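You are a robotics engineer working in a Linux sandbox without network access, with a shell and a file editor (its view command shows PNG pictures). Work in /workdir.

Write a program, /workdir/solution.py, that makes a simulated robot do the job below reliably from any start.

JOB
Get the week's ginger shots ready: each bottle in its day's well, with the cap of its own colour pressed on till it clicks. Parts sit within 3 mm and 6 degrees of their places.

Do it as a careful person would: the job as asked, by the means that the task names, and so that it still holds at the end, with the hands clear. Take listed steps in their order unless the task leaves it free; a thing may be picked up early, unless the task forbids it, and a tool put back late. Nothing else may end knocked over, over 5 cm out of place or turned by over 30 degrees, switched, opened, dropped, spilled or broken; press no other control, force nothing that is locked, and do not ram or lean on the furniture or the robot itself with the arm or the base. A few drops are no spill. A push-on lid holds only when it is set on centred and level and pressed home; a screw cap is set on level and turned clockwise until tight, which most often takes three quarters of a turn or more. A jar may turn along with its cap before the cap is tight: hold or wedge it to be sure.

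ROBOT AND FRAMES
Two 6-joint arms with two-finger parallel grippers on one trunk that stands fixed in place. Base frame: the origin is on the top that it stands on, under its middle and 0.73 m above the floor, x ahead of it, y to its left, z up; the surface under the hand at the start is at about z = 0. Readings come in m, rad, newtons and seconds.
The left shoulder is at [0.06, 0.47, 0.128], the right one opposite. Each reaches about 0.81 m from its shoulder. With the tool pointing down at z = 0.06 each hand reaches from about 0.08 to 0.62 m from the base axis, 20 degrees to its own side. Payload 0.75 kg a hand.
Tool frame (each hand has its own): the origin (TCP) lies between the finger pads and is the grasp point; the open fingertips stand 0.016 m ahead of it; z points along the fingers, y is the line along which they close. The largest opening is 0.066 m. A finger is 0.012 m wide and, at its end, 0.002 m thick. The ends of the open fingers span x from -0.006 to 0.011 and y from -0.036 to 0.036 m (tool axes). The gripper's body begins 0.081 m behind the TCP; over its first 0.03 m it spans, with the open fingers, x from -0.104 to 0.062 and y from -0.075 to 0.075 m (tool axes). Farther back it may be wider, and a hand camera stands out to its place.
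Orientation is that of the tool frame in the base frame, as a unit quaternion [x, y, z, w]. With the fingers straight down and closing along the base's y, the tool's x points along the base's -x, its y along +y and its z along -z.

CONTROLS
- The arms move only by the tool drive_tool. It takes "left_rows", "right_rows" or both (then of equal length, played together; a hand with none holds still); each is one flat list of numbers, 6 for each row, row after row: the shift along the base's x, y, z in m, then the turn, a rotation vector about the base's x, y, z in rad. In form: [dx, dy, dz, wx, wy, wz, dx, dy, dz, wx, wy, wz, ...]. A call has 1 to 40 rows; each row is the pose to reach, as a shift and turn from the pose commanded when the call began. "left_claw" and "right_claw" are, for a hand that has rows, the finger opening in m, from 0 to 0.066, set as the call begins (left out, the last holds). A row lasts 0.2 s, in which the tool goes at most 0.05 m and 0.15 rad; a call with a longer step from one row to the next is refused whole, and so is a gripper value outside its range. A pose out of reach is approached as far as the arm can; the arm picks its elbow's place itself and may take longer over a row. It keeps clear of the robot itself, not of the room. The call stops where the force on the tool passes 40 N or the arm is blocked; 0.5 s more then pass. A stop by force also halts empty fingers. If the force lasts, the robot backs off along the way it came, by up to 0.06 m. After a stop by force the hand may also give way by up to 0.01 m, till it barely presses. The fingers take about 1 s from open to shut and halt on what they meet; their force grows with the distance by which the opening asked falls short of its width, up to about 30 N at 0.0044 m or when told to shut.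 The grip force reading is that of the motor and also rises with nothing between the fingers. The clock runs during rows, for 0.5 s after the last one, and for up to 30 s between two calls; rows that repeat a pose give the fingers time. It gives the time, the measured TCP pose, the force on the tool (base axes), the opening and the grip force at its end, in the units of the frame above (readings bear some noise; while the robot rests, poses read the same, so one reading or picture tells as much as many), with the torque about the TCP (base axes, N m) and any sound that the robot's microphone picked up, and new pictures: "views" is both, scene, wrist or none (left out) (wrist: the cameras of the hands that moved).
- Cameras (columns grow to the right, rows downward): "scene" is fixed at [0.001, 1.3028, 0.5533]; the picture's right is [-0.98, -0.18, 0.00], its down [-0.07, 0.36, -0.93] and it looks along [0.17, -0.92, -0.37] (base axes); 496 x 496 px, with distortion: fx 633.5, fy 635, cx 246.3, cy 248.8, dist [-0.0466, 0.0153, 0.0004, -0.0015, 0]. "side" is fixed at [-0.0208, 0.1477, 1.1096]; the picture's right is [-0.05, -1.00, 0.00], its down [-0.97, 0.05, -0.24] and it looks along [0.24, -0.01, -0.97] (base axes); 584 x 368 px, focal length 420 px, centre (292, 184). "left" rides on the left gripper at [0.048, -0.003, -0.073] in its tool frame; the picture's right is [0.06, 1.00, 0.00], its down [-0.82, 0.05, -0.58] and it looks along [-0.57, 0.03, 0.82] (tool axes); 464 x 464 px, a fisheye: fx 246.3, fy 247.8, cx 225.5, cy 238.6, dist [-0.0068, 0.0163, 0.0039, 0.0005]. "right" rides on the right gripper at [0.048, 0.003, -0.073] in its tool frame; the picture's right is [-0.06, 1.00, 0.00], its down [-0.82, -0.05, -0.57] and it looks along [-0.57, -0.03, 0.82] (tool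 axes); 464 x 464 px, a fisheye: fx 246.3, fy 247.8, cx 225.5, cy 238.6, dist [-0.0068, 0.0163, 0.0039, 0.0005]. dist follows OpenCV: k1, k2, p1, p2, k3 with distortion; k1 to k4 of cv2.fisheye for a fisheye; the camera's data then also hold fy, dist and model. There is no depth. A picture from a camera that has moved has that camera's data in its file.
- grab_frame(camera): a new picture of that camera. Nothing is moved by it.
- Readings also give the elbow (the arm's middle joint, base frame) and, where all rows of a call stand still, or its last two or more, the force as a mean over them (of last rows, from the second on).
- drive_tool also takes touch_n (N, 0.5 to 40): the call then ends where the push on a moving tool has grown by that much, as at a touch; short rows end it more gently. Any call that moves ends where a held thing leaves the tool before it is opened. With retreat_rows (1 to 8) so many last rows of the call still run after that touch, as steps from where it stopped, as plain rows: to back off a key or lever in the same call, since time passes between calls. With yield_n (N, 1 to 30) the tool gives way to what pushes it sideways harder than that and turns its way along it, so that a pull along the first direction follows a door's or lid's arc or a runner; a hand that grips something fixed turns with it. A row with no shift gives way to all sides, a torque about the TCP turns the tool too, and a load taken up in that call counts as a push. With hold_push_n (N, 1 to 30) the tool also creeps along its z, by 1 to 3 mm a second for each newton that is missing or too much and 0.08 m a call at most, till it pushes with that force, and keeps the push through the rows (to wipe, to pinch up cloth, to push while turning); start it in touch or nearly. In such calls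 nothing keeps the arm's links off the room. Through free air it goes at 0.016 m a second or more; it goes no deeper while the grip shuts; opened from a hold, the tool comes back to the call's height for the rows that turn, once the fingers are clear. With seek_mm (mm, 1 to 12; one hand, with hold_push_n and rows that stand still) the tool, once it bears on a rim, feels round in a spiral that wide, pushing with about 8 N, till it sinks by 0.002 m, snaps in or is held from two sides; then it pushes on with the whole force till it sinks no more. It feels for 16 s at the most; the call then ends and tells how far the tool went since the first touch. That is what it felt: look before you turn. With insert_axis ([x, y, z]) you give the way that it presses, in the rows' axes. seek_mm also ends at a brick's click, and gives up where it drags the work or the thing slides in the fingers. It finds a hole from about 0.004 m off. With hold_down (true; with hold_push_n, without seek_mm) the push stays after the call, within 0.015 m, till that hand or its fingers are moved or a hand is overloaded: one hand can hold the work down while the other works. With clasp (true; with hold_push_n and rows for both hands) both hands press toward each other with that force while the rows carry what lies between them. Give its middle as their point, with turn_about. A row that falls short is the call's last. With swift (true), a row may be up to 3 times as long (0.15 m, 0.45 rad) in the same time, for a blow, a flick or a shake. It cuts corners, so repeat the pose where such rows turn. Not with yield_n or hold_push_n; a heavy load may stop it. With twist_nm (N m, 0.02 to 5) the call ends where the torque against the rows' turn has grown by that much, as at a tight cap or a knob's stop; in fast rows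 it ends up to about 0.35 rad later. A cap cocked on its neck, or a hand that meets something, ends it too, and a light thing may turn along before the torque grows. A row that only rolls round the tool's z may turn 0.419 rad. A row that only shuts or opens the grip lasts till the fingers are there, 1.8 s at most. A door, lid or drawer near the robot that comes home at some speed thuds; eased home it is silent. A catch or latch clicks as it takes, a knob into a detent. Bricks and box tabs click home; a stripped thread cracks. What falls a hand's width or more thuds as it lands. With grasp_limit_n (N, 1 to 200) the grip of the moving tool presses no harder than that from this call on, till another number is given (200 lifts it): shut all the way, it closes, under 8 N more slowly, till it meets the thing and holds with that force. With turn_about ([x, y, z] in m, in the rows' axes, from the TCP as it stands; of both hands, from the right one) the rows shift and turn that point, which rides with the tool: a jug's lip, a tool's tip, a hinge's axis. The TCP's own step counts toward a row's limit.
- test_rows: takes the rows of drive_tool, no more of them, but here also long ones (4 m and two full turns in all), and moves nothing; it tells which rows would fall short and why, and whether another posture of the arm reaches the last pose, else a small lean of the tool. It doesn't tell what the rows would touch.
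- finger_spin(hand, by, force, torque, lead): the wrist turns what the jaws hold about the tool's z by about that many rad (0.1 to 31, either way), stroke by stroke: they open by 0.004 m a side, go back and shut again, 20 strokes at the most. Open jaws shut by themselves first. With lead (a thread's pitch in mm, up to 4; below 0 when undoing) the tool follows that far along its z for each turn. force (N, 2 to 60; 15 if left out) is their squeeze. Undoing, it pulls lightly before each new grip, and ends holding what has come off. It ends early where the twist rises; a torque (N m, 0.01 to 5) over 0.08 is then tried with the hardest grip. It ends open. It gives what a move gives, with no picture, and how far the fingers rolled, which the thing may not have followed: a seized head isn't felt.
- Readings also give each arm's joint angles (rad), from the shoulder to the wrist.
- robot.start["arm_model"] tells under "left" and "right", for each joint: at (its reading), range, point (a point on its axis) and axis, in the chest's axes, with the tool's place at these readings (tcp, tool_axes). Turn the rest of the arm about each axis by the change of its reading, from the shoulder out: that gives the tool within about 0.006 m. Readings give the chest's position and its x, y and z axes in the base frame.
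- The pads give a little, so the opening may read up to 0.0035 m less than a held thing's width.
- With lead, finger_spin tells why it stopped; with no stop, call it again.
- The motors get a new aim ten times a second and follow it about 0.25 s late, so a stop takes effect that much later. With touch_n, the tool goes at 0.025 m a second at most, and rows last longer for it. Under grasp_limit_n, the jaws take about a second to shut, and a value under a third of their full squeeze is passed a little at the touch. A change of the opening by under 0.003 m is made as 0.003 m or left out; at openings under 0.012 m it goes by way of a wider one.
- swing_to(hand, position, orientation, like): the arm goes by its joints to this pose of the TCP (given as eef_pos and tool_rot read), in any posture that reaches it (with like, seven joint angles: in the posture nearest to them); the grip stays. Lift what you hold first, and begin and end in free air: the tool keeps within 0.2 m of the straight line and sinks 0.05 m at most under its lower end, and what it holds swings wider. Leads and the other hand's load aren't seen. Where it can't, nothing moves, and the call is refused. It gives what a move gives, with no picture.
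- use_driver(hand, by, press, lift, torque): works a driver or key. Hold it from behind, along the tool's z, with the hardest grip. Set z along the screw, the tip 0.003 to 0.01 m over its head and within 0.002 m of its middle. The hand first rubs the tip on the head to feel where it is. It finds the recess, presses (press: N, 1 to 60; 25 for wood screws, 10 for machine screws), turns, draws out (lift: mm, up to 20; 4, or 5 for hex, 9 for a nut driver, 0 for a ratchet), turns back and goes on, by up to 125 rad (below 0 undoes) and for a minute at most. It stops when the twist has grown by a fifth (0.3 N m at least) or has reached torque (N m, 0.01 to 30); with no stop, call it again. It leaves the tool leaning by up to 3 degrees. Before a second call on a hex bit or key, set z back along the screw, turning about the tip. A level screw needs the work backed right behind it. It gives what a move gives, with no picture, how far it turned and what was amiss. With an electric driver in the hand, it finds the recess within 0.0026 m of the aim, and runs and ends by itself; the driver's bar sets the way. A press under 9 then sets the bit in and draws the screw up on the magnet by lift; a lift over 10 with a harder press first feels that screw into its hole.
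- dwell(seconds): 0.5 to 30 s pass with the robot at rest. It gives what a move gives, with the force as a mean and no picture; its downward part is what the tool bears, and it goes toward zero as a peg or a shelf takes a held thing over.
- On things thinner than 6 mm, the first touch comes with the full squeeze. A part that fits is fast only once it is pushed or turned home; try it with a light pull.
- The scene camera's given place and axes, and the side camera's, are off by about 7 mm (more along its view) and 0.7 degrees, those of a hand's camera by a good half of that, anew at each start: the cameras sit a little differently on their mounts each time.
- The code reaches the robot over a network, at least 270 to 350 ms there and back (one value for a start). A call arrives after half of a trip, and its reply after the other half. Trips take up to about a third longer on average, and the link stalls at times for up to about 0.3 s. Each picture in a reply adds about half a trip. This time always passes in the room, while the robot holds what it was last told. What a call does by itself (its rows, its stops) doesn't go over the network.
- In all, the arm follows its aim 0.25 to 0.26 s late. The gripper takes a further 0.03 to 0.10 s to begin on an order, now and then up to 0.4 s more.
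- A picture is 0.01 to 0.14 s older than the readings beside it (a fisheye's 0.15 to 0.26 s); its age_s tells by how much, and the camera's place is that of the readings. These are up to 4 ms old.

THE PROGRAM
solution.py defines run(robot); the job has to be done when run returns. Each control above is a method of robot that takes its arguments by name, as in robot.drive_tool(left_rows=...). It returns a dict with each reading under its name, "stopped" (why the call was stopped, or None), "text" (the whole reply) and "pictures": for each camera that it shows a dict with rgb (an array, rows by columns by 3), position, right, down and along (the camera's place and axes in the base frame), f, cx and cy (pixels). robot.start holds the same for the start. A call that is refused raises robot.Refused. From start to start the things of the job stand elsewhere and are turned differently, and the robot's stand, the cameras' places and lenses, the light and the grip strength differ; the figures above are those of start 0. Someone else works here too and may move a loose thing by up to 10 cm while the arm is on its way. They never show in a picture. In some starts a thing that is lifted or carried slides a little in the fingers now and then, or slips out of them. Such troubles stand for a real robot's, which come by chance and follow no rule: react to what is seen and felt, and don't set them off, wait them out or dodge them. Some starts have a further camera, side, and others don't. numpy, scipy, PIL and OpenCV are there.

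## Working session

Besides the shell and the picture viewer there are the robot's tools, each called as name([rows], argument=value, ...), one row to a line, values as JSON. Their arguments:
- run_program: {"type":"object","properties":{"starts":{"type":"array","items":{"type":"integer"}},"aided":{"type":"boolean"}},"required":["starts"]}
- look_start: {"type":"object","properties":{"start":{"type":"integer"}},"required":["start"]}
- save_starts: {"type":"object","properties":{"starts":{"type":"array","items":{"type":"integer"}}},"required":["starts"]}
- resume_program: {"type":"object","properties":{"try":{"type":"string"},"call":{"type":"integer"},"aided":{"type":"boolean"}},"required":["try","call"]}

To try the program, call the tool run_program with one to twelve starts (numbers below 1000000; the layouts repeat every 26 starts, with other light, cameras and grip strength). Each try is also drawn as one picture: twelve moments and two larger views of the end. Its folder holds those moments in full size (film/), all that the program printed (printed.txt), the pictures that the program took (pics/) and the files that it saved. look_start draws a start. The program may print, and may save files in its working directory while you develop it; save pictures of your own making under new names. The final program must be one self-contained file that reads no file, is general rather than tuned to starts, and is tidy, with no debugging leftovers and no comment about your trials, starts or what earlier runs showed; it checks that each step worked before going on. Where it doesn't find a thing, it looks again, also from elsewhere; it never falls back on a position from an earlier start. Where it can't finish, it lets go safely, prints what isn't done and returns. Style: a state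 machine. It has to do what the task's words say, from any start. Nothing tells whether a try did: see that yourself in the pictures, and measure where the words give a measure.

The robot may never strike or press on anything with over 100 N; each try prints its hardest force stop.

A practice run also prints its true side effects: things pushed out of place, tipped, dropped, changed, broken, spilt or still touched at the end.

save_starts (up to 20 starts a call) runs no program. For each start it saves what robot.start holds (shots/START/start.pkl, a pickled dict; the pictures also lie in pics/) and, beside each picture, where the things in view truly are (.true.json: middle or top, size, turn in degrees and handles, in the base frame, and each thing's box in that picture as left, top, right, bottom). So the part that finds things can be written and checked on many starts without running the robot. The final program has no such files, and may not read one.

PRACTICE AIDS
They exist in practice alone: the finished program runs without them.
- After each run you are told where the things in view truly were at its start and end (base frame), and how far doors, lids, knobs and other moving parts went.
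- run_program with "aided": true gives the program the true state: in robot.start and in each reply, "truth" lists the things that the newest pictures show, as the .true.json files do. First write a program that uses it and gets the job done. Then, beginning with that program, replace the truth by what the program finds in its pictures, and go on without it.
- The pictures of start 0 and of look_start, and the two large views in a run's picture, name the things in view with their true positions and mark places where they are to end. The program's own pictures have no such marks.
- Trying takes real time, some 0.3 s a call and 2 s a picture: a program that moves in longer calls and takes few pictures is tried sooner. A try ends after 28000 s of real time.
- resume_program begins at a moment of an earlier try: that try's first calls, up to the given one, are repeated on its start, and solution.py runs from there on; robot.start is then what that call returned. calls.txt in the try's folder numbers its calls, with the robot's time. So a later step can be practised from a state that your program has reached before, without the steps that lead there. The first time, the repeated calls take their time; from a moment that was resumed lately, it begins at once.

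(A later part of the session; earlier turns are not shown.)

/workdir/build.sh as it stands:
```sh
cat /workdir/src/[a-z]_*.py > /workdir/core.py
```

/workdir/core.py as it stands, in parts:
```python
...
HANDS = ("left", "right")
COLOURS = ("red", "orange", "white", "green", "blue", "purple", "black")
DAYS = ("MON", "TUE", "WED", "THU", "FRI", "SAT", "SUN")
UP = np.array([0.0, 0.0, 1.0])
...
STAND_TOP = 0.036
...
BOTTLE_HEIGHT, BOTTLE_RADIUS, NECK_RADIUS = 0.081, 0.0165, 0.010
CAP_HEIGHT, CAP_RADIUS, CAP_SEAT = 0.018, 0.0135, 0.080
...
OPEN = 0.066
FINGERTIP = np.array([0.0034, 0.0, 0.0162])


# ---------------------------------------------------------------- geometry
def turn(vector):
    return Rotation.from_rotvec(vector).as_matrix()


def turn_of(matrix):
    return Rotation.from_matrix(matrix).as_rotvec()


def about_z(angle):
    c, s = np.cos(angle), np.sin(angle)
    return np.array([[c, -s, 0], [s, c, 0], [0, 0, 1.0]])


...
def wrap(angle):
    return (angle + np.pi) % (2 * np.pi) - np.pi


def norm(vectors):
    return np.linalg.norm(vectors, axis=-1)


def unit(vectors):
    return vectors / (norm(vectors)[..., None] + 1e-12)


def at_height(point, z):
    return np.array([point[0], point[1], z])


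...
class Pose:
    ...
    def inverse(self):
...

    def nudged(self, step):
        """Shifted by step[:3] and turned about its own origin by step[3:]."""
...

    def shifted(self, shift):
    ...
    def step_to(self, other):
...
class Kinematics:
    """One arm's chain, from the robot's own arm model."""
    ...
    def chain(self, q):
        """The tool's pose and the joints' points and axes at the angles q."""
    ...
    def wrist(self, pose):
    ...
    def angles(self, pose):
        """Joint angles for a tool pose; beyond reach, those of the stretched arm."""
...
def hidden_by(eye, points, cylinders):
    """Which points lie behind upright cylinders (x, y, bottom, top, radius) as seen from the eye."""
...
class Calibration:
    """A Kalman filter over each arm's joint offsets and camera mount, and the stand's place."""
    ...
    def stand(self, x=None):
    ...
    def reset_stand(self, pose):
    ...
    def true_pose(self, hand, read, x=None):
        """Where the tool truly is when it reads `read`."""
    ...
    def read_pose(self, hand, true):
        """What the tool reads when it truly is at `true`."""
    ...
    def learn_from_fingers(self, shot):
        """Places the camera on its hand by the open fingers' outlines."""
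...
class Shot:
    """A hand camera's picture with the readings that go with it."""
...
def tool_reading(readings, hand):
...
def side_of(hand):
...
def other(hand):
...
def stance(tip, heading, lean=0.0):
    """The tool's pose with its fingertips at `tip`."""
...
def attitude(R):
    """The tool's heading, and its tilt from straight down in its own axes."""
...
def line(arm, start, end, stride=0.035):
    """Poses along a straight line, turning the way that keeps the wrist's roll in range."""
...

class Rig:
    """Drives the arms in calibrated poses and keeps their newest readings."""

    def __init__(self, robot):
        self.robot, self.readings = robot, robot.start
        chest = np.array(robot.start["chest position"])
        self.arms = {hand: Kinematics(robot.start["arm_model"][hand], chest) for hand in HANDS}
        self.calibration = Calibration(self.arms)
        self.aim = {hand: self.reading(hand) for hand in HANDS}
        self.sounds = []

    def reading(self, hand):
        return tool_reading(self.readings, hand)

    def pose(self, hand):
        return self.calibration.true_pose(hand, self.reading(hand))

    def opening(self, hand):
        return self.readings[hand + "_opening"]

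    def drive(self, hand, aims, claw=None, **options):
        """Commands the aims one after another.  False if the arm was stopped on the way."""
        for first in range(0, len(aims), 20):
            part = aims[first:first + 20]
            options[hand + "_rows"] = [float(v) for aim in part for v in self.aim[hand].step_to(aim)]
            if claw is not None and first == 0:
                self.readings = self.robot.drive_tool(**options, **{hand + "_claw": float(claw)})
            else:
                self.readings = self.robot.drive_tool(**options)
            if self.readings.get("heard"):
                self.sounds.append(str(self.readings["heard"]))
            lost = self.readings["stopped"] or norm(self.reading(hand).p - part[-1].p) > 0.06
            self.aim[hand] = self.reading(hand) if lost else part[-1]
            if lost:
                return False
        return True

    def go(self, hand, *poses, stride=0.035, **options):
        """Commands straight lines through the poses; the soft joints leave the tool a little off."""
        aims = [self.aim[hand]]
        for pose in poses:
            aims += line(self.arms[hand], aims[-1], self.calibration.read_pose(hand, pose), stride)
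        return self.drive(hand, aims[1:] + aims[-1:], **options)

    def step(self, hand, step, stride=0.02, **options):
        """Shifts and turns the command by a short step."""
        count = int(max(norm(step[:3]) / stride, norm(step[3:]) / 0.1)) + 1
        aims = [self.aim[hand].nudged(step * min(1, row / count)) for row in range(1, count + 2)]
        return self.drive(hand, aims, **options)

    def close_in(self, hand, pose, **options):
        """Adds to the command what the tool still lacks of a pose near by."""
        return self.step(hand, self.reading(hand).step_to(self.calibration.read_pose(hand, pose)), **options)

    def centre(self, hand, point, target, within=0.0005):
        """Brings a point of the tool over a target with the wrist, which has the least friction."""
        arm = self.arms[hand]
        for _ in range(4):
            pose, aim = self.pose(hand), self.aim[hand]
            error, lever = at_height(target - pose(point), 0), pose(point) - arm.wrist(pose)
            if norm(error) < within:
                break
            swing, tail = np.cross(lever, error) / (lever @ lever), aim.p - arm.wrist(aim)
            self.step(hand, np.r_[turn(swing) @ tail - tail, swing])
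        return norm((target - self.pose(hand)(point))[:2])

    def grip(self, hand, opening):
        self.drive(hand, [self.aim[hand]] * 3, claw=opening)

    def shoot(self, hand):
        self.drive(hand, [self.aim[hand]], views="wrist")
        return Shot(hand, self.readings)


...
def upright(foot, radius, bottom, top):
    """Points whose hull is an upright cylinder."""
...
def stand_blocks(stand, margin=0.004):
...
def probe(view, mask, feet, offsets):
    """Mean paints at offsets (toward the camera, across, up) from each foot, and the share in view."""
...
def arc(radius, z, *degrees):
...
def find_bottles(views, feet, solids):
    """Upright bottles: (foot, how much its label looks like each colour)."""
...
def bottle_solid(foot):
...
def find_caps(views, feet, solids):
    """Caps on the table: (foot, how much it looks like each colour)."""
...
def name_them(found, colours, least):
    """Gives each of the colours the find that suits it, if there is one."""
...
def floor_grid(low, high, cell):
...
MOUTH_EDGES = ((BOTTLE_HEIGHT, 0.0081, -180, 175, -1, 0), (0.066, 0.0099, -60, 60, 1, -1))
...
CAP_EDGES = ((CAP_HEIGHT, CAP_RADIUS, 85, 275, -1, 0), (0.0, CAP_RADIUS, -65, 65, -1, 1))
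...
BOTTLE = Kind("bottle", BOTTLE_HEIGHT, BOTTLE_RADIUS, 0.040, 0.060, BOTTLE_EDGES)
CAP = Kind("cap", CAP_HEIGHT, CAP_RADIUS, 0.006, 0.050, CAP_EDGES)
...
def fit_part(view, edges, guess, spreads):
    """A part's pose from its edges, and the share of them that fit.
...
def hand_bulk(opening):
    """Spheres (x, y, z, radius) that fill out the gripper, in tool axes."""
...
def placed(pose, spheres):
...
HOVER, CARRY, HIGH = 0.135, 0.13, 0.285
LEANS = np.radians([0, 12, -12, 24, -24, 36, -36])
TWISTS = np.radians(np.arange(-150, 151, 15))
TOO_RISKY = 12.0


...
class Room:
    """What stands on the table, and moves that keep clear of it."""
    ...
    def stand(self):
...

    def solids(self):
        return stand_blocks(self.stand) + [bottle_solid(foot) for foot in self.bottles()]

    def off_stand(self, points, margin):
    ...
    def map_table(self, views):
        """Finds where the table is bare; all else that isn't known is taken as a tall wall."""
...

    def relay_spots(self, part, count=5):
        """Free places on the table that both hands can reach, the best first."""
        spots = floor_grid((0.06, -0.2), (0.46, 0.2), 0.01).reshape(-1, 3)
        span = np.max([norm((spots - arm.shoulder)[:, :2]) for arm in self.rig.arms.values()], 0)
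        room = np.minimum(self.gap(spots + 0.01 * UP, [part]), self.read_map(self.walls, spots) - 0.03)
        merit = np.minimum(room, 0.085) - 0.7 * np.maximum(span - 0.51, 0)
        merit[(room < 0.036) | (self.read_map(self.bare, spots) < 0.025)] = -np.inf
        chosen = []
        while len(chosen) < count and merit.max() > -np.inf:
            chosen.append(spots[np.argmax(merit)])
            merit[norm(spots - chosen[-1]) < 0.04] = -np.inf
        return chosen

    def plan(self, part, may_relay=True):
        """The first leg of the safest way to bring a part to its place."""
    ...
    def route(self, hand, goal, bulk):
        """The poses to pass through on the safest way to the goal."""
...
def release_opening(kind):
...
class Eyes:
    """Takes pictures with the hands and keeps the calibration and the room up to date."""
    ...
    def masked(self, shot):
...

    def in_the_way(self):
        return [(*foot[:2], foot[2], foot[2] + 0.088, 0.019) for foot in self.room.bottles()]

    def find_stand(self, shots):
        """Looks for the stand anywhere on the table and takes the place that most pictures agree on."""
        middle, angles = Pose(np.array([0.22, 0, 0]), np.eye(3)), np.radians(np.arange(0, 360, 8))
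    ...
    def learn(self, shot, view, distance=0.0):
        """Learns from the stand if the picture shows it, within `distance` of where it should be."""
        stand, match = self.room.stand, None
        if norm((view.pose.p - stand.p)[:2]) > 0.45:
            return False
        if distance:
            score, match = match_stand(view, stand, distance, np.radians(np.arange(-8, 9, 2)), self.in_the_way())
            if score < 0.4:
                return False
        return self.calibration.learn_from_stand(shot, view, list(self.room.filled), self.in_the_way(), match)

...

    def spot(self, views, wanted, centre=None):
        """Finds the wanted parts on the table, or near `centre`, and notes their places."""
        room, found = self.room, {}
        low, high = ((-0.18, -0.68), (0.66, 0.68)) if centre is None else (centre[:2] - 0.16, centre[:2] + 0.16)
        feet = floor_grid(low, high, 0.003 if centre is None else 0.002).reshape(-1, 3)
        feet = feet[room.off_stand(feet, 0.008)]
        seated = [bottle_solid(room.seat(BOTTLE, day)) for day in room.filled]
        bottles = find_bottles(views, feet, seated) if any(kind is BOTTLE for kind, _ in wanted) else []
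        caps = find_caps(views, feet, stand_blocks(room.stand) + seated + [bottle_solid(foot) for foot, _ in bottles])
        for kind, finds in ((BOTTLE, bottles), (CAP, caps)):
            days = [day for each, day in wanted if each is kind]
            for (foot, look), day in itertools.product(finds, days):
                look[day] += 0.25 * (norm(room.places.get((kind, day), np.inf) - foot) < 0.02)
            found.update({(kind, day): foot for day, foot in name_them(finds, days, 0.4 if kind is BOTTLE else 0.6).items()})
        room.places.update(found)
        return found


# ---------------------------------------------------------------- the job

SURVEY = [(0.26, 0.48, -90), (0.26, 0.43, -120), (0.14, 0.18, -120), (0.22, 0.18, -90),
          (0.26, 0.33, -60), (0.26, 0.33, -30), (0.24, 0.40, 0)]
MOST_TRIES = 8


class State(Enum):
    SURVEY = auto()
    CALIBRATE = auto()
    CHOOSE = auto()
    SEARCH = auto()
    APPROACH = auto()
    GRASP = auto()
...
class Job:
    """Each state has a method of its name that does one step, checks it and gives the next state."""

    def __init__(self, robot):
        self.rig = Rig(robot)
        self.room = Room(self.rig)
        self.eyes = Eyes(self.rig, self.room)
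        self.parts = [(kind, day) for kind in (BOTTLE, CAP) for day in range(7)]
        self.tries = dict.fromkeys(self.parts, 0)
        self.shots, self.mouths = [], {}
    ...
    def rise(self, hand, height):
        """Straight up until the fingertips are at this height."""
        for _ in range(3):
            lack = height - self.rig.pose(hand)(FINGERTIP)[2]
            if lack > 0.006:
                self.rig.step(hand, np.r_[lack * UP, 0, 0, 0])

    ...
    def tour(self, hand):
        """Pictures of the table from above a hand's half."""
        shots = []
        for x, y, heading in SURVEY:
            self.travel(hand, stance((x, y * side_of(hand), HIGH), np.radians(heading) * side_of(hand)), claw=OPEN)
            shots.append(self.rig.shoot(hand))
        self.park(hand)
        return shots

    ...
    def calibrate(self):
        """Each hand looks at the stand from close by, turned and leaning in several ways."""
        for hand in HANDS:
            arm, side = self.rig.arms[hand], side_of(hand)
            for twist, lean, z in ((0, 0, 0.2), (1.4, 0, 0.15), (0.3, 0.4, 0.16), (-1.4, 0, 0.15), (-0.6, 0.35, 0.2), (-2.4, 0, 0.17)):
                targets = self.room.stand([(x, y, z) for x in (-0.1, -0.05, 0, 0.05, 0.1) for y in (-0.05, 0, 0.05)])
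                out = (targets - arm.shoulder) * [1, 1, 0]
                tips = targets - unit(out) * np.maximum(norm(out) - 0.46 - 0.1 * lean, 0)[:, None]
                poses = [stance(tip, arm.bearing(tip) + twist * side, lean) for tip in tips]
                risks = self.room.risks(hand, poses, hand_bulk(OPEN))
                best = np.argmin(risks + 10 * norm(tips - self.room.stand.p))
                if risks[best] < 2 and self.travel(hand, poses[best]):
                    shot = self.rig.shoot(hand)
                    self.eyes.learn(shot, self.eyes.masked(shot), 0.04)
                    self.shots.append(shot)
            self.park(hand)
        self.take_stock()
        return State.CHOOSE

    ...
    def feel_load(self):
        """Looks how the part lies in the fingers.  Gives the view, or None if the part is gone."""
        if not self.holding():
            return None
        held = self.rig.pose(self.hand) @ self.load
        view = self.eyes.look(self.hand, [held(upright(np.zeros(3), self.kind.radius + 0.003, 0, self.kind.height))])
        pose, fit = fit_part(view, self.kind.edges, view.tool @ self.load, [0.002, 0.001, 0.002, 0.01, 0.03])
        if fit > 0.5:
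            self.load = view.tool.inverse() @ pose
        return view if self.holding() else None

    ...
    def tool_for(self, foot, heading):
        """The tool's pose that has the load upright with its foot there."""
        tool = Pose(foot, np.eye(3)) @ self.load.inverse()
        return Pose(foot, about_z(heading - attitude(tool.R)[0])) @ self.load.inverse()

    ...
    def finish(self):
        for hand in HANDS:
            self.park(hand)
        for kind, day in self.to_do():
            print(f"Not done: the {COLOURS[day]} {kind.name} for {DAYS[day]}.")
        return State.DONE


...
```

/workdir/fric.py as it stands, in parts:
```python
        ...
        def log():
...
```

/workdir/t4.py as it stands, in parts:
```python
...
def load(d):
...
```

```bash
cd /workdir && cp -r src src_v1 && python - <<'EOF'
import re
p='src/c_rig.py'; s=open(p).read()
s=s[:s.index('class Rig:')]+'''class Rig:
    """Drives the arms in calibrated poses and keeps their newest readings.

    Friction lets each joint trail its command; `trail` tells to which side, from -1 to 1.
    """

    def __init__(self, robot):
        self.robot, self.readings = robot, robot.start
        chest = np.array(robot.start["chest position"])
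        self.arms = {hand: Kinematics(robot.start["arm_model"][hand], chest) for hand in HANDS}
        self.calibration = Calibration(self.arms)
        self.aim = {hand: self.reading(hand) for hand in HANDS}
        self.trail = {hand: np.zeros(6) for hand in HANDS}
        self.clicks = 0

    def reading(self, hand):
        return tool_reading(self.readings, hand)

    def pose(self, hand):
        return self.calibration.true_pose(hand, self.reading(hand))

    def opening(self, hand):
        return self.readings[hand + "_opening"]

    def push(self, hand):
        return self.readings[hand + "_force"][2]

    def play(self, hand):
        """How far (rad) each joint trails at most; the shoulder's friction grows with the reach."""
        reach = norm((self.aim[hand].p - self.arms[hand].shoulder)[:2])
        return np.array([0.0035, np.interp(reach, (0.3, 0.55), (0.005, 0.009)), 0.0045, 0.002, 0.0025, 0.003])

    def drive(self, hand, aims, claw=None, **options):
        """Commands the aims one after another.  False if the arm was stopped on the way."""
        for first in range(0, len(aims), 20):
            part = aims[first:first + 20]
            options[hand + "_rows"] = [float(v) for aim in part for v in self.aim[hand].step_to(aim)]
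            if claw is not None and first == 0:
                self.readings = self.robot.drive_tool(**options, **{hand + "_claw": float(claw)})
            else:
                self.readings = self.robot.drive_tool(**options)
            self.clicks += any(word in str(self.readings.get("heard")) for word in ("snap", "click"))
            for change in np.diff([self.arms[hand].angles(aim) for aim in [self.aim[hand]] + part], axis=0):
                self.trail[hand] = np.clip(self.trail[hand] + change / self.play(hand), -1, 1)
            stopped = self.readings["stopped"] or norm(self.reading(hand).p - part[-1].p) > 0.09
            self.aim[hand] = self.reading(hand) if stopped else part[-1]
            if stopped:
                return False
        return True

    def go(self, hand, *poses, stride=0.035, **options):
        """Commands straight lines through the poses; the soft joints leave the tool a little off."""
        aims = [self.aim[hand]]
        for pose in poses:
            aims += line(self.arms[hand], aims[-1], self.calibration.read_pose(hand, pose), stride)
        return self.drive(hand, aims[1:] + aims[-1:], **options)

    def step(self, hand, step, stride=0.02, **options):
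        """Shifts and turns the command by a short step, and takes up the play of joints that turn back."""
        arm, aim = self.arms[hand], self.aim[hand]
        q = arm.angles(aim)
        change = arm.angles(aim.nudged(step)) - q
        slack = self.play(hand) * (np.sign(change) - self.trail[hand]) * np.interp(abs(change), (0.001, 0.003), (0, 1))
        start = arm.chain(q + slack)[0] @ arm.chain(q)[0].inverse() @ aim
        count = int(max(norm(step[:3]) / stride, norm(step[3:]) / 0.09)) + 1
        return self.drive(hand, [start.nudged(step * min(1, row / count)) for row in range(1, count + 2)], **options)

    def lack(self, hand, pose):
        return self.reading(hand).step_to(self.calibration.read_pose(hand, pose))

    def close_in(self, hand, pose, **options):
        """Adds to the command what the tool still lacks of a pose near by."""
        return self.step(hand, self.lack(hand, pose), **options)

    def centre(self, hand, point, target, within=0.0008):
        """Brings a point of the tool over a target with the wrist, which has the least friction."""
        arm = self.arms[hand]
        for _ in range(5):
            pose, aim = self.pose(hand), self.aim[hand]
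            error, lever = at_height(target - pose(point), 0), pose(point) - arm.wrist(pose)
            if norm(error) < within:
                break
            swing, tail = 0.8 * np.cross(lever, error) / (lever @ lever), aim.p - arm.wrist(aim)
            if not self.step(hand, np.r_[turn(swing) @ tail - tail, swing]):
                return False
        return norm((target - self.pose(hand)(point))[:2]) < 0.003

    def strain(self, hand):
        """How far the command lies beyond the tool."""
        return self.reading(hand).step_to(self.aim[hand])

    def ease(self, hand, strain):
        """Takes the command back to where it strains no more than that."""
        step = self.aim[hand].step_to(self.reading(hand).nudged(strain))
        count = int(norm(step[:3]) / 0.015 + norm(step[3:]) / 0.1) + 1
        self.drive(hand, [self.aim[hand].nudged(step * min(1, row / count)) for row in range(1, count + 2)])

    def grip(self, hand, opening):
        self.drive(hand, [self.aim[hand]] * 3, claw=opening)

    def shoot(self, hand):
        self.drive(hand, [self.aim[hand]], views="wrist")
        return Shot(hand, self.readings)
'''
open(p,'w').write(s)

p='src/a_base.py'; s=open(p).read()
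s=s.replace("FINGERTIP = np.array([0.0034, 0.0, 0.0162])\n","FINGERTIP = np.array([0.0034, 0.0, 0.0162])\nCAMERA = np.array([0.048, 0.0, -0.073])\n")
open(p,'w').write(s)

p='src/e_room.py'; s=open(p).read()
s=s.replace("TOO_RISKY = 12.0\n","")
s=s.replace('''    def solids(self):
''','''    def in_the_way(self):
        return [(*foot[:2], foot[2], foot[2] + 0.088, 0.019) for foot in self.bottles()]

    def solids(self):
''')
s=s.replace('''    def relay_spots(''','''    def viewpoint(self, hand, target, heading, height=HOVER):
        """A safe pose, turned about toward `heading`, from which the camera sees the target at a slant: (cost, pose)."""
        others = [each for each in self.in_the_way() if norm(each[:2] - target[:2]) > 0.02]
        poses, costs = [], []
        for twist, lean, ahead in itertools.product(TWISTS, LEANS[LEANS > -0.3], (0.15, 0.3, 0.5)):
            facing = self.rig.arms[hand].bearing(target) + twist
            pose, forward = stance(at_height(target, height), facing, lean), about_z(facing)[:, 0]
            sight = target - pose(CAMERA)
            poses.append(pose.shifted(forward * (sight @ forward + sight[2] * np.tan(lean + ahead))))
            costs.append(2 * wrap(facing - heading) ** 2 + ((ahead - 0.3) / 0.2) ** 2 + ((lean + ahead - 0.52) / 0.17) ** 2
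                         + 6 * hidden_by(poses[-1](CAMERA), target[None], others)[0])
        costs = np.array(costs) + 2 * self.risks(hand, poses, hand_bulk(OPEN))
        return costs.min(), poses[np.argmin(costs)]

    def relay_spots(''')
open(p,'w').write(s)

p='src/f_eyes.py'; s=open(p).read()
s=s.replace('''    def in_the_way(self):
        return [(*foot[:2], foot[2], foot[2] + 0.088, 0.019) for foot in self.room.bottles()]

''','').replace('self.in_the_way()','self.room.in_the_way()')
s=s[:s.index('    def spot(')]+'''    def spot(self, views, wanted, centre=None):
        """Finds the wanted parts on the table, or near `centre`, and notes their places."""
        room, found = self.room, {}
        low, high = ((-0.18, -0.68), (0.66, 0.68)) if centre is None else (centre[:2] - 0.16, centre[:2] + 0.16)
        feet = floor_grid(low, high, 0.003 if centre is None else 0.002).reshape(-1, 3)
        feet = feet[room.off_stand(feet, 0.008)]
        seated = [bottle_solid(room.seat(BOTTLE, day)) for day in room.filled]
        bottles = find_bottles(views, feet, seated) if any(kind is BOTTLE for kind, _ in wanted) else []
        caps = find_caps(views, feet, stand_blocks(room.stand) + seated + [bottle_solid(foot) for foot, _ in bottles])
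        for kind, finds in ((BOTTLE, bottles), (CAP, caps)):
            days = [day for each, day in wanted if each is kind]
            for (foot, look), day in itertools.product(finds, days):
                if (kind, day) in room.places:
                    moved = norm(room.places[kind, day] - foot)
                    look[day] += 0.25 if moved < 0.02 else -0.1 if moved < 0.13 else -1
            found.update({(kind, day): foot for day, foot in name_them(finds, days, 0.4 if kind is BOTTLE else 0.6).items()})
        room.places.update(found)
        return found

    def mouth(self, view, day):
        """Where the mouth of a bottle in that day's well is, if the view shows one."""
        guess = Pose(self.room.seat(BOTTLE, day), np.eye(3))
        pose, fit = fit_part(view, MOUTH_EDGES, guess, [0.002, 0.002, 0.0005, 0.005, 0.005])
        return pose(BOTTLE_HEIGHT * UP) if fit > 0.55 and norm(pose.p - guess.p) < 0.008 else None

    def in_place(self, view, kind, day):
        if kind is BOTTLE:
            return self.mouth(view, day) is not None
        top, shown = probe(view, view.mask, self.room.seat(CAP, day)[None], arc(0.005, CAP_HEIGHT, *range(0, 360, 45)))
        return shown[0] > 0.5 and top[0, day] > 0.5
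'''
open(p,'w').write(s)
EOF
cat > src/g_job.py <<'EOF'


# ---------------------------------------------------------------- the job

TOUR = [(0.26, 0.48, -90), (0.26, 0.43, -120), (0.14, 0.18, -120), (0.22, 0.18, -90),
        (0.26, 0.33, -60), (0.26, 0.33, -30), (0.24, 0.40, 0)]
MOST_TRIES, MOST_SEARCHES, MOST_MISSES = 10, 5, 4
FIRM_PUSH, HARD_PUSH = 24.0, 34.0


class State(Enum):
    SURVEY = auto()
    CALIBRATE = auto()
    CHOOSE = auto()
    SEARCH = auto()
    APPROACH = auto()
    LOOK_AROUND = auto()
    GRASP = auto()
    CARRY = auto()
    ALIGN = auto()
    LOWER = auto()
    PRESS = auto()
    TAMP = auto()
    CHECK = auto()
    PUT_BACK = auto()
    DROPPED = auto()
    FINISH = auto()
    DONE = auto()


class Job:
    """Each state has a method of its name that does one step, checks it and gives the next state."""

    def __init__(self, robot):
        self.rig = Rig(robot)
        self.room = Room(self.rig)
        self.eyes = Eyes(self.rig, self.room)
        self.parts = [(kind, day) for kind in (BOTTLE, CAP) for day in range(7)]
        self.tries = dict.fromkeys(self.parts, 0)
        self.searches = self.misses = self.clicks = 0
        self.shots = []
        self.part = self.leg = None
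        self.last_seen = None    # where the part was on the table
        self.load = None         # the held part's pose in the tool's axes
        self.entry = None        # where the load's foot meets the table, the well's rim or the bottle's mouth
        self.heading = None      # how the hand is turned there
        self.free_strain = None  # the arm's strain before the load touched down

    def run(self, state=State.SURVEY):
        while state is not State.DONE:
            state = getattr(self, state.name.lower())()

    # -- what is at hand

    @property
    def hand(self):
        return self.leg.hand

    @property
    def kind(self):
        return self.part[0]

    @property
    def day(self):
        return self.part[1]

    def done(self, kind):
        return self.room.filled if kind is BOTTLE else self.room.capped

    def to_do(self):
        return [(kind, day) for kind, day in self.parts if day not in self.done(kind)]

    def holding(self):
        return self.rig.opening(self.hand) > 1.2 * self.kind.radius

    def foot(self):
        return self.rig.pose(self.hand)(self.load.p)

    def goal(self):
        """Where the load's foot is to end on this leg."""
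        return self.room.seat(*self.part) if self.leg.spot is None else self.leg.spot

    def bulk(self, hand):
        spheres = hand_bulk(self.rig.opening(hand))
        if self.load is None:
            return spheres
        heights = np.arange(0.01, self.kind.height, 0.015)
        return np.r_[spheres, placed(self.load, np.c_[np.outer(heights, UP), 0 * heights + self.kind.radius])]

    # -- moves

    def travel(self, hand, goal, **options):
        return self.rig.go(hand, *self.room.route(hand, goal, self.bulk(hand)), **options)

    def rise(self, hand, height):
        """Straight up until the fingertips are at this height."""
        for _ in range(3):
            lack = height - self.rig.pose(hand)(FINGERTIP)[2]
            if lack < 0.008 or not self.rig.step(hand, np.r_[lack * UP, 0, 0, 0]):
                break

    def park(self, hand):
        goal = stance((0.26, 0.52 * side_of(hand), HIGH), 0)
        if norm(self.rig.pose(hand).p - goal.p) > 0.04:
            self.rise(hand, HOVER)
            self.travel(hand, goal, claw=OPEN)

    def come_down(self, pose, point, *heights):
        """Down to a pose by way of some heights above it, then exactly over it with a point of the tool."""
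        return (all(self.rig.close_in(self.hand, pose.shifted(height * UP)) for height in heights + (0.0,))
                and self.rig.centre(self.hand, point, pose(point)))

    def bear_down(self, pose, depth):
        """Commands the tool that much lower and back onto the vertical through `pose`.  Gives how far it sank."""
        before = self.rig.pose(self.hand).p[2]
        self.rig.close_in(self.hand, Pose(at_height(pose.p, before - depth), pose.R), stride=0.006)
        return before - self.rig.pose(self.hand).p[2]

    def let_go(self):
        self.rig.grip(self.hand, release_opening(self.kind))
        self.load = None
        self.rise(self.hand, HOVER + 0.01)
        self.rig.grip(self.hand, OPEN)

    def look_at(self, target, heading, height=HOVER):
        self.travel(self.hand, self.room.viewpoint(self.hand, target, heading, height)[1], claw=OPEN)
        return self.eyes.look(self.hand)

    def tour(self, hand, offset=0.0):
        """Pictures of the table from above a hand's half."""
        shots = []
        for x, y, heading in TOUR:
            heading = (np.radians(heading) + 6 * offset) * side_of(hand)
            self.travel(hand, stance((x + offset, y * side_of(hand), HIGH), heading), claw=OPEN)
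            shots.append(self.rig.shoot(hand))
        self.park(hand)
        return shots

    def next_tours(self):
        """Tours with both hands, each time from somewhat other places."""
        offset = (0.0, 0.04, -0.04)[self.searches % 3]
        self.searches += 1
        self.shots = self.tour("left", offset) + self.tour("right", offset)

    # -- getting to know the table

    def survey(self):
        for hand in HANDS:
            arm, pose = self.rig.arms[hand], self.rig.pose(hand)
            out = (pose.p - arm.shoulder) * [1, 1, 0]
            above = at_height(arm.shoulder + unit(out) * min(norm(out), 0.42), HIGH + 0.02)
            self.rig.go(hand, Pose(above, pose.R), stance((0.26, 0.52 * side_of(hand), HIGH), 0), claw=OPEN)
        self.rig.calibration.reset_stand(Pose(np.array([2.0, 0, 0]), np.eye(3)))
        self.next_tours()
        for shot in self.shots:
            self.rig.calibration.learn_from_fingers(shot)
        if not self.eyes.find_stand(self.shots):
            return State.SURVEY if self.searches < MOST_SEARCHES else State.FINISH
        self.take_stock()
        return State.CALIBRATE

    def take_stock(self):
        views = self.eyes.views(self.shots)
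        self.room.places.clear()
        self.eyes.spot(views, self.to_do())
        self.room.map_table(views)

    def calibrate(self):
        """Each hand looks at the stand from close by, turned and leaning in several ways."""
        for hand in HANDS:
            arm, side = self.rig.arms[hand], side_of(hand)
            for twist, lean, z in ((0, 0, 0.2), (1.4, 0, 0.15), (0.3, 0.4, 0.16), (-1.4, 0, 0.15), (-0.6, 0.35, 0.2), (-2.4, 0, 0.17)):
                targets = self.room.stand([(x, y, z) for x in (-0.1, -0.05, 0, 0.05, 0.1) for y in (-0.05, 0, 0.05)])
                out = (targets - arm.shoulder) * [1, 1, 0]
                tips = targets - unit(out) * np.maximum(norm(out) - 0.46 - 0.1 * lean, 0)[:, None]
                poses = [stance(tip, arm.bearing(tip) + twist * side, lean) for tip in tips]
                risks = self.room.risks(hand, poses, hand_bulk(OPEN))
                best = np.argmin(risks + 10 * norm(tips - self.room.stand.p))
                if risks[best] < 2 and self.travel(hand, poses[best]):
                    shot = self.rig.shoot(hand)
                    self.eyes.learn(shot, self.eyes.masked(shot), 0.04)
                    self.shots.append(shot)
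            self.park(hand)
        self.take_stock()
        return State.CHOOSE

    def choose(self):
        """Takes the next part, bottles before caps, and plans its way."""
        ready = [part for part in self.to_do()
                 if self.tries[part] < MOST_TRIES and (part[0] is BOTTLE or part[1] in self.room.filled)]
        if any(part not in self.room.places for part in ready) and self.searches < MOST_SEARCHES:
            return State.SEARCH
        ready = [part for part in ready if part in self.room.places]
        if not ready:
            return State.FINISH
        self.part = ready[0]
        self.tries[self.part] += 1
        self.last_seen = self.room.places[self.part]
        self.leg = self.room.plan(self.part)
        self.park(other(self.hand))
        return State.APPROACH

    def search(self):
        """Looks over the whole table again."""
        for hand in HANDS:
            self.park(hand)
        self.next_tours()
        if sum(self.eyes.learn(shot, self.eyes.masked(shot)) for shot in self.shots) < 2:
            self.eyes.find_stand(self.shots)
        self.take_stock()
        return State.CHOOSE

    # -- picking up

    def approach(self):
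        """Makes sure from close by that the part is still there."""
        view = self.look_at(self.last_seen + self.kind.height / 2 * UP, self.leg.heading)
        found = self.eyes.spot([view], self.to_do(), self.last_seen)
        if self.part not in found:
            return State.LOOK_AROUND
        return State.GRASP if norm(found[self.part] - self.last_seen) < 0.015 else State.CHOOSE

    def look_around(self):
        """Looks for the part from several sides of where it was."""
        self.room.places.pop(self.part, None)
        bearing, views = self.rig.arms[self.hand].bearing(self.last_seen), []
        self.rise(self.hand, HOVER)
        for twist in (0, 1.6, -1.6):
            views.append(self.look_at(self.last_seen, bearing + twist, 0.2))
            if self.part in self.eyes.spot(views, self.to_do(), self.last_seen):
                break
        return State.CHOOSE

    def grasp(self):
        """Measures the part from just above it, grips it and lifts it."""
        hand, kind, heading, lean = self.hand, self.kind, self.leg.heading, self.leg.lean
        foot = self.room.places[self.part]
        self.travel(hand, stance(at_height(foot, HOVER), heading, lean), claw=kind.opening)
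        pose = None
        if self.come_down(stance(at_height(foot, kind.height + 0.012), heading, lean), FINGERTIP, 0.015):
            pose = self.measure(Pose(foot, about_z(heading)))
        if pose is None or not self.come_down(stance(pose.p + kind.grip_height * UP, heading, lean), FINGERTIP, 0.009):
            self.rise(hand, HOVER)
            return State.CHOOSE
        self.rig.grip(hand, 0.0)
        if abs(self.rig.opening(hand) - 2 * kind.radius) > 0.005:
            self.let_go()
            return State.CHOOSE
        self.load = self.rig.pose(hand).inverse() @ pose
        self.load.p[1] = 0
        del self.room.places[self.part]
        self.misses = 0
        self.rise(hand, CARRY + kind.grip_height)
        return State.CARRY if self.see_load() else State.DROPPED

    def measure(self, guess):
        view = self.eyes.look(self.hand)
        pose, fit = fit_part(view, self.kind.edges, guess, [0.004, 0.004, 0.0025, 0.005, 0.005])
        return self.as_reached(view) @ pose if fit > 0.5 else None

    def as_reached(self, view):
        """From where the view shows things to where the tool has to go for them."""
        return self.rig.pose(self.hand) @ view.tool.inverse()

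    def see_load(self):
        """Looks how the part lies in the fingers.  Gives the view, or None if the part is gone."""
        if not self.holding():
            return None
        held = self.rig.pose(self.hand) @ self.load
        view = self.eyes.look(self.hand, [held(upright(np.zeros(3), self.kind.radius + 0.003, 0, self.kind.height))])
        fits = [fit_part(view, self.kind.edges, view.tool @ self.load, [0.002, 0.001, 0.002, 0.01, 0.03])]
        if fits[0][1] < 0.6:
            fits.append(fit_part(view, self.kind.edges, view.tool @ self.load, [0.003, 0.001, 0.005, 0.01, 0.1]))
        pose, fit = max(fits, key=lambda each: each[1])
        if fit > 0.45:
            self.load = view.tool.inverse() @ pose
        return view if self.holding() else None

    def dropped(self):
        """The part has left the fingers: it is looked for under the hand."""
        self.last_seen = at_height(self.foot(), 0)
        self.let_go()
        return State.LOOK_AROUND

    # -- putting down

    def tool_for(self, foot, heading):
        """The tool's pose that has the load upright with its foot there."""
        tool = Pose(foot, np.eye(3)) @ self.load.inverse()
        return Pose(foot, about_z(heading - attitude(tool.R)[0])) @ self.load.inverse()

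    def heading_for(self, foot):
        headings = self.rig.arms[self.hand].bearing(foot) + TWISTS
        without = [(BOTTLE, self.day)] if self.kind is CAP else []
        risks = [self.room.risks(self.hand, [self.tool_for(at_height(foot, z), heading) for heading in headings],
                                 hand_bulk(release_opening(self.kind)), without) for z in (foot[2], foot[2] + 0.03, CARRY)]
        return headings[np.argmin(np.max(risks, 0) + 0.05 * TWISTS ** 2)]

    def carry(self):
        """Brings the load over its goal and looks where exactly it has to go."""
        capping = self.kind is CAP and self.leg.spot is None
        self.heading = self.heading_for(self.goal())
        aside = about_z(self.heading) @ [0.02, 0, 0.008] if capping else 0
        arrived = self.travel(self.hand, self.tool_for(at_height(self.goal(), CARRY) + aside, self.heading), stride=0.025)
        view = self.see_load()
        if not view:
            return State.DROPPED
        if self.leg.spot is not None:
            self.entry = self.leg.spot
        else:
            entry = self.eyes.mouth(view, self.day) if capping else at_height(self.goal(), STAND_TOP)
            if entry is None:
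                return self.missed()
            self.entry = self.as_reached(view)(entry)
        return State.ALIGN if arrived else self.missed()

    def align(self):
        """Holds the load upright just above its entry and looks once more."""
        came = self.come_down(self.tool_for(self.entry + 0.009 * UP, self.heading), self.load.p, 0.012)
        view = self.see_load()
        if not view:
            return State.DROPPED
        if self.kind is BOTTLE and self.leg.spot is None:
            came = came and view.shows_stand
            self.entry = self.as_reached(view)(at_height(self.goal(), STAND_TOP))
        if came and self.come_down(self.tool_for(self.entry + 0.004 * UP, self.heading), self.load.p):
            return State.LOWER
        return self.missed()

    def lower(self):
        """Lowers the load until it rests, and checks that it got all the way down."""
        pose, floor = self.tool_for(self.entry, self.heading), self.goal()[2]
        self.free_strain, self.clicks = self.rig.strain(self.hand), self.rig.clicks
        rest, owed = self.rig.push(self.hand), 0.0
        for _ in range(14):
            depth = np.clip(self.foot()[2] - floor, 0.003, 0.007)
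            owed = max(owed + depth - self.bear_down(pose, depth), 0)
            down = self.foot()[2] < floor + 0.005
            if not self.holding() or owed > (0.005 if down else 0.012) or self.rig.push(self.hand) > rest + 12:
                break
        if not self.holding():
            return State.DROPPED
        if down and self.kind is CAP and self.leg.spot is None:
            return State.PRESS
        self.rig.ease(self.hand, self.free_strain)
        if not down and self.leg.spot is None:
            return self.missed()
        foot = at_height(self.foot(), 0)
        self.let_go()
        if self.leg.spot is None:
            return State.CHECK
        self.room.places[self.part] = foot
        return State.CHOOSE

    def missed(self):
        """Lifts the load clear for another go."""
        if not self.holding():
            return State.DROPPED
        self.misses += 1
        self.rise(self.hand, CARRY + self.kind.grip_height)
        return State.CARRY if self.misses != MOST_MISSES else State.PUT_BACK

    def put_back(self):
        """Takes the load back to where it stood, to begin anew."""
        self.leg.spot = self.last_seen
        return State.CARRY

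    def push_home(self, force):
        """Pushes straight down, harder step by step, till the cap clicks or the force is reached."""
        pose, rest = self.rig.pose(self.hand), self.rig.push(self.hand)
        for _ in range(18):
            if self.clicked() or self.rig.push(self.hand) > rest + force or self.rig.pose(self.hand).p[2] < pose.p[2] - 0.006:
                break
            self.bear_down(pose, 0.004)
        self.rig.ease(self.hand, self.free_strain)

    def clicked(self):
        return self.rig.clicks > self.clicks

    def press(self):
        """Presses the held cap home."""
        self.push_home(FIRM_PUSH)
        self.let_go()
        return State.CHECK if self.clicked() else State.TAMP

    def tamp(self):
        """Presses on the cap's top with the fingers shut."""
        self.rig.grip(self.hand, 0.0)
        top = at_height(self.entry, CAP_SEAT + CAP_HEIGHT)
        self.come_down(stance(top + 0.005 * UP, self.heading, self.leg.lean), FINGERTIP, 0.01)
        self.free_strain = self.rig.strain(self.hand)
        self.bear_down(self.rig.pose(self.hand), 0.006)
        self.push_home(HARD_PUSH)
        self.rise(self.hand, HOVER + 0.01)
        self.rig.grip(self.hand, OPEN)
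        return State.CHECK

    def check(self):
        """Looks whether the part is in its place, if need be from other sides."""
        seat = self.room.seat(*self.part)
        seen = self.eyes.in_place(self.eyes.look(self.hand), *self.part)
        for twist in (0, 1.6, -1.6):
            heading = self.rig.arms[self.hand].bearing(seat) + twist
            seen = seen or self.eyes.in_place(self.look_at(seat + self.kind.height * UP, heading, 0.16), *self.part)
        if seen and (self.kind is BOTTLE or self.clicked()):
            self.done(self.kind).add(self.day)
        return State.CHOOSE

    def finish(self):
        for hand in HANDS:
            self.park(hand)
        for kind, day in self.to_do():
            print(f"Not done: the {COLOURS[day]} {kind.name} for {DAYS[day]}.")
        return State.DONE


def run(robot):
    Job(robot).run()
EOF
sh build.sh
cat > dev.py <<'EOF'
"""Development wrapper: logs states, calls and fits to log.txt, pictures to log.pkl and snapshots to snaps.pkl."""
import pickle,time,traceback,core,os,copy
from core import *
np.set_printoptions(precision=1,suppress=True,linewidth=200)
def enc(p): return p and (p[0].name,p[1])
def dec(p): return p and (BOTTLE if p[0]=='bottle' else CAP,p[1])
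def snapshot(job,state):
    j={k:v for k,v in job.__dict__.items() if k not in('rig','room','eyes','parts','shots','say','T','R','save','M') and not callable(v) or isinstance(v,Pose)}
    j['part']=enc(j['part']); j['tries']={enc(k):v for k,v in j['tries'].items()}
    r=job.rig; m=job.room
    return copy.deepcopy((state,j,r.calibration.x,r.calibration.P,r.aim,r.trail,r.clicks,{enc(k):v for k,v in m.places.items()},m.filled,m.capped,job.eyes.table))+(m.walls,m.bare)
def restore(job,snap):
    r=job.rig; m=job.room
    state,j,r.calibration.x,r.calibration.P,r.aim,r.trail,r.clicks,pl,m.filled,m.capped,job.eyes.table,m.walls,m.bare=snap
    m.places={dec(k):v for k,v in pl.items()}; j['part']=dec(j['part']); j['tries']={dec(k):v for k,v in j['tries'].items()}; job.__dict__.update(j); return State[state]
def instrument(robot,Job=None,first=None,n0=0):
    f=open('log.txt','w'); L=[]; T={}; S={}; notes=[]; first=first or robot.start
    def say(*a): print(*a,file=f,flush=True)
    class R:
        start=first; n=n0; Refused=robot.Refused
        def __getattr__(s,name):
            def call(**kw):
                r=getattr(robot,name)(**kw); R.n+=1
                for t in r.get('truth') or []: T[t['name']]=t
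                h='left' if 'left_rows' in kw else 'right'
                tip=job.rig.calibration.true_pose(h,tool_reading(r,h)); ld=job.load
                if r['stopped'] or (r.get('heard') and 'snap' not in str(r['heard'])): notes.append(f"{R.n} {str(r['stopped'])[17:90]} {r.get('heard') or ''}")
                say(f"  {R.n} {h[0]} n{len(kw.get(h+'_rows',[]))//6} {'tip' if ld is None else 'foot'}",tip(FINGERTIP if ld is None else ld.p)*1e3,'F',np.round(r[h+'_force']).astype(int),'op',round(r[h+'_opening']*1e3),*(['tilt',np.degrees((tip.R@ld.R)[:2,2])] if ld is not None else []),r['stopped'] or '',r.get('heard') or '','PIC' if r.get('pictures') else '')
                if r.get('pictures'): L.append((R.n,h,enc(job.part),{k:v for k,v in r.items() if k!='text'},job.rig.calibration.x.copy(),ld))
                R.clock=r['clock']
                return r
            return call
    job=(Job or core.Job)(R()); job.say=say; job.T=T; job.R=R; job.rig.readings=robot.start; seq=[]
    for t in robot.start.get('truth') or []: T[t['name']]=t
    def truth(part):
        t=T.get(f"{COLOURS[part[1]]} {'shot bottle' if part[0] is BOTTLE else 'bottle cap'}"); return t and (t['centre'],t['tilt'])
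    for st in State:
        nm=st.name.lower()
        if hasattr(job,nm):
            def w(fn=getattr(job,nm),nm=nm):
                S.setdefault(R.n,snapshot(job,nm.upper())); seq.append(nm)
                t=time.process_time(); say('>>',nm.upper(),R.n,job.part and job.part[0].name+' '+COLOURS[job.part[1]] if nm!='choose' else ''); r=fn()
                if nm=='choose' and job.leg: say('   leg',job.leg.hand,round(np.degrees(job.leg.heading)),round(np.degrees(job.leg.lean)),job.leg.spot is not None and job.leg.spot*1e3,round(job.leg.risk,1))
                if nm in('survey','calibrate','search'): say('   places',' '.join(k[0].name[0]+str(k[1])+':%d,%d'%tuple((v-(truth(k) or [0])[0])[:2]*1e3) for k,v in sorted(job.room.places.items(),key=lambda i:(i[0][0].name,i[0][1]))),'stand',job.rig.calibration.x[24:]*[1e3,1e3,57.3])
                usual={'survey':'CALIBRATE','calibrate':'CHOOSE','choose':'APPROACH FINISH','approach':'GRASP','grasp':'CARRY','carry':'ALIGN','align':'LOWER','lower':'PRESS CHECK CHOOSE','press':'CHECK','check':'CHOOSE','finish':'DONE','look_around':'CHOOSE','search':'CHOOSE','dropped':'LOOK_AROUND'}
                if r.name not in usual.get(nm,''): notes.append(f"{R.n} {nm}>{r.name} {job.part and job.part[0].name[0]+str(job.part[1])}")
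                say('<<',r.name,f'cpu {time.process_time()-t:.1f}',job.part and truth(job.part) or ''); return r
            setattr(job,nm,w)
    fp=core.fit_part.__dict__.get('orig',core.fit_part)
    def fit(view,edges,guess,spreads):
        p,q=fp(view,edges,guess,spreads); d=guess.inverse()@p
        say('   fit','cap' if edges is CAP_EDGES else 'mouth' if edges is MOUTH_EDGES else 'bottle',round(q,2),'d',d.p*1e3,np.degrees(turn_of(d.R))[:2],'at',p.p*1e3,'tool',view.tool.inverse()(p.p)*1e3,'stand',getattr(view,'shows_stand',None),*[int(x) for x in getattr(view,'fit',())]); return p,q
    fit.orig=fp; core.fit_part=fit
    def save():
        pickle.dump((first,L,job.eyes.table,job.room.walls,job.room.bare),open('log.pkl','wb')); pickle.dump((first,S),open('snaps.pkl','wb'))
        print('clicks',job.rig.clicks,'|',' ; '.join(notes)[:900])
    job.save=save
    return job
def guarded(job,fn):
    try: fn()
    except Exception: job.say(traceback.format_exc()); print(traceback.format_exc()[-600:])
    finally: job.save()
def run(robot,Job=None):
    job=instrument(robot,Job); guarded(job,job.run)
def resumed(robot,rundir,n,Job=None):
    first,S=pickle.load(open(f'/workdir/runs/{rundir}/snaps.pkl','rb')); job=instrument(robot,Job,first,n); return job,restore(job,S[n])
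def resume(robot,rundir,n,Job=None):
    job,state=resumed(robot,rundir,n,Job); guarded(job,lambda:job.run(state))
EOF
printf 'import sys; sys.path.insert(0,"/workdir")\nfrom dev import run\n' > solution.py; python -c "import dev"
```

```text
(no output)
```

run_program(starts=[1,2], aided=true)

```text
start 1: the program ran to its end; ended at 65 s after 32 calls; force stops 0; side effects: none; picture: runs/011_start1/film.png
truly, at the start (base frame, m): marble shot stand middle [0.254, -0.044, 0.018], turned 90.0 degrees; red shot bottle middle [0.263, 0.264, 0.041], turned -26.0 degrees; orange shot bottle middle [0.234, 0.197, 0.041], turned -40.0 degrees; white shot bottle middle [0.121, 0.166, 0.041], turned -34.0 degrees; green shot bottle middle [0.139, 0.018, 0.041], turned -56.0 degrees; blue shot bottle middle [0.111, 0.083, 0.041], turned -64.0 degrees; purple shot bottle middle [0.301, 0.335, 0.041], turned -37.0 degrees; black shot bottle middle [0.121, 0.315, 0.041], turned 63.0 degrees; red bottle cap middle [0.147, -0.09, 0.009], turned -128.0 degrees; orange bottle cap middle [0.208, -0.342, 0.009], turned -42.0 degrees; white bottle cap middle [0.357, -0.32, 0.009], turned -123.0 degrees; green bottle cap middle [0.068, -0.048, 0.009], turned -176.0 degrees; blue bottle cap middle [0.102, -0.151, 0.009], turned -25.0 degrees; purple bottle cap middle [0.054, 0.077, 0.009], turned 58.0 degrees; black bottle cap middle [0.381, -0.17, 0.009], turned -100.0 degrees; leaflet middle [0.505, 0.127, 0.133], turned -102.0 degrees
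truly, at the end (base frame, m): marble shot stand middle [0.254, -0.044, 0.018], turned 90.0 degrees; red shot bottle middle [0.263, 0.264, 0.041], turned -26.0 degrees; orange shot bottle middle [0.234, 0.197, 0.041], turned -40.0 degrees; white shot bottle middle [0.121, 0.166, 0.041], turned -34.0 degrees; green shot bottle middle [0.139, 0.018, 0.041], turned -56.0 degrees; blue shot bottle middle [0.111, 0.083, 0.041], turned -64.0 degrees; purple shot bottle middle [0.301, 0.335, 0.041], turned -37.0 degrees; black shot bottle middle [0.121, 0.315, 0.041], turned 63.0 degrees; red bottle cap middle [0.147, -0.09, 0.009], turned -128.0 degrees; orange bottle cap middle [0.208, -0.342, 0.009], turned -42.0 degrees; white bottle cap middle [0.357, -0.32, 0.009], turned -123.0 degrees; green bottle cap middle [0.068, -0.048, 0.009], turned -176.0 degrees; blue bottle cap middle [0.102, -0.151, 0.009], turned -25.0 degrees; purple bottle cap middle [0.054, 0.077, 0.009], turned 58.0 degrees; black bottle cap middle [0.381, -0.17, 0.009], turned -100.0 degrees; lid middle [0.54, -0.53, 0.107], turned -78.0 degrees
                ~~~~~~~~~~^^
  File "/workdir/core.py", line 1355, in to_do
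    return [(kind, day) for kind, day in self.parts if day not in self.done(kind)]
                                                                  ~~~~~~~~~^^^^^^
  File "/workdir/dev.py", line 42, in w
    t=time.process_time(); say('>>',nm.upper(),R.n,job.part and job.part[0].name+' '+COLOURS[job.part[1]] if nm!='choose' else ''); r=fn()
                                                                                                                                      ~~^^
TypeError: 'Kind' object is not callable

clicks 0 |

start 2: the program ran to its end; ended at 61 s after 32 calls; force stops 0; side effects: none; picture: runs/011_start2/film.png
truly, at the start (base frame, m): marble shot stand middle [0.269, 0.058, 0.018], turned -89.0 degrees; red shot bottle middle [0.048, 0.336, 0.041], turned -18.0 degrees; orange shot bottle middle [0.405, 0.506, 0.041], turned -57.0 degrees; white shot bottle middle [0.147, 0.336, 0.041], turned 59.0 degrees; green shot bottle middle [0.306, 0.375, 0.041], turned -87.0 degrees; blue shot bottle middle [0.347, 0.278, 0.041], turned 95.0 degrees; purple shot bottle middle [0.37, -0.018, 0.041], turned -117.0 degrees; black shot bottle middle [0.096, 0.066, 0.041], turned -144.0 degrees; red bottle cap middle [0.22, -0.478, 0.009], turned 21.0 degrees; orange bottle cap middle [0.366, -0.209, 0.009], turned -9.0 degrees; white bottle cap middle [0.17, -0.039, 0.009], turned 146.0 degrees; green bottle cap middle [0.475, -0.36, 0.009], turned 150.0 degrees; blue bottle cap middle [0.131, -0.249, 0.009], turned 157.0 degrees; purple bottle cap middle [0.172, -0.135, 0.009], turned -104.0 degrees; black bottle cap middle [0.343, -0.327, 0.009], turned 161.0 degrees; leaflet middle [0.576, -0.025, 0.133], turned -95.0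 degrees
truly, at the end (base frame, m): marble shot stand middle [0.269, 0.058, 0.018], turned -89.0 degrees; red shot bottle middle [0.048, 0.336, 0.041], turned -18.0 degrees; orange shot bottle middle [0.405, 0.506, 0.041], turned -57.0 degrees; white shot bottle middle [0.147, 0.336, 0.041], turned 59.0 degrees; green shot bottle middle [0.306, 0.375, 0.041], turned -87.0 degrees; blue shot bottle middle [0.347, 0.278, 0.041], turned 95.0 degrees; purple shot bottle middle [0.37, -0.018, 0.041], turned -117.0 degrees; black shot bottle middle [0.096, 0.066, 0.041], turned -144.0 degrees; red bottle cap middle [0.22, -0.478, 0.009], turned 21.0 degrees; orange bottle cap middle [0.366, -0.209, 0.009], turned -9.0 degrees; white bottle cap middle [0.17, -0.039, 0.009], turned 146.0 degrees; green bottle cap middle [0.475, -0.36, 0.009], turned 150.0 degrees; blue bottle cap middle [0.131, -0.249, 0.009], turned 157.0 degrees; purple bottle cap middle [0.172, -0.135, 0.009], turned -104.0 degrees; black bottle cap middle [0.343, -0.327, 0.009], turned 161.0 degrees; lid middle [0.64, -0.53, 0.107], turned -78.0 degrees
                ~~~~~~~~~~^^
  File "/workdir/core.py", line 1355, in to_do
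    return [(kind, day) for kind, day in self.parts if day not in self.done(kind)]
                                                                  ~~~~~~~~~^^^^^^
  File "/workdir/dev.py", line 42, in w
    t=time.process_time(); say('>>',nm.upper(),R.n,job.part and job.part[0].name+' '+COLOURS[job.part[1]] if nm!='choose' else ''); r=fn()
                                                                                                                                      ~~^^
TypeError: 'Kind' object is not callable

clicks 0 |
```

```bash
cd /workdir && sed -i 's/def done(self, kind)/def days_done(self, kind)/; s/self\.done(/self.days_done(/g' src/g_job.py && sh build.sh
```

```text
(no output)
```

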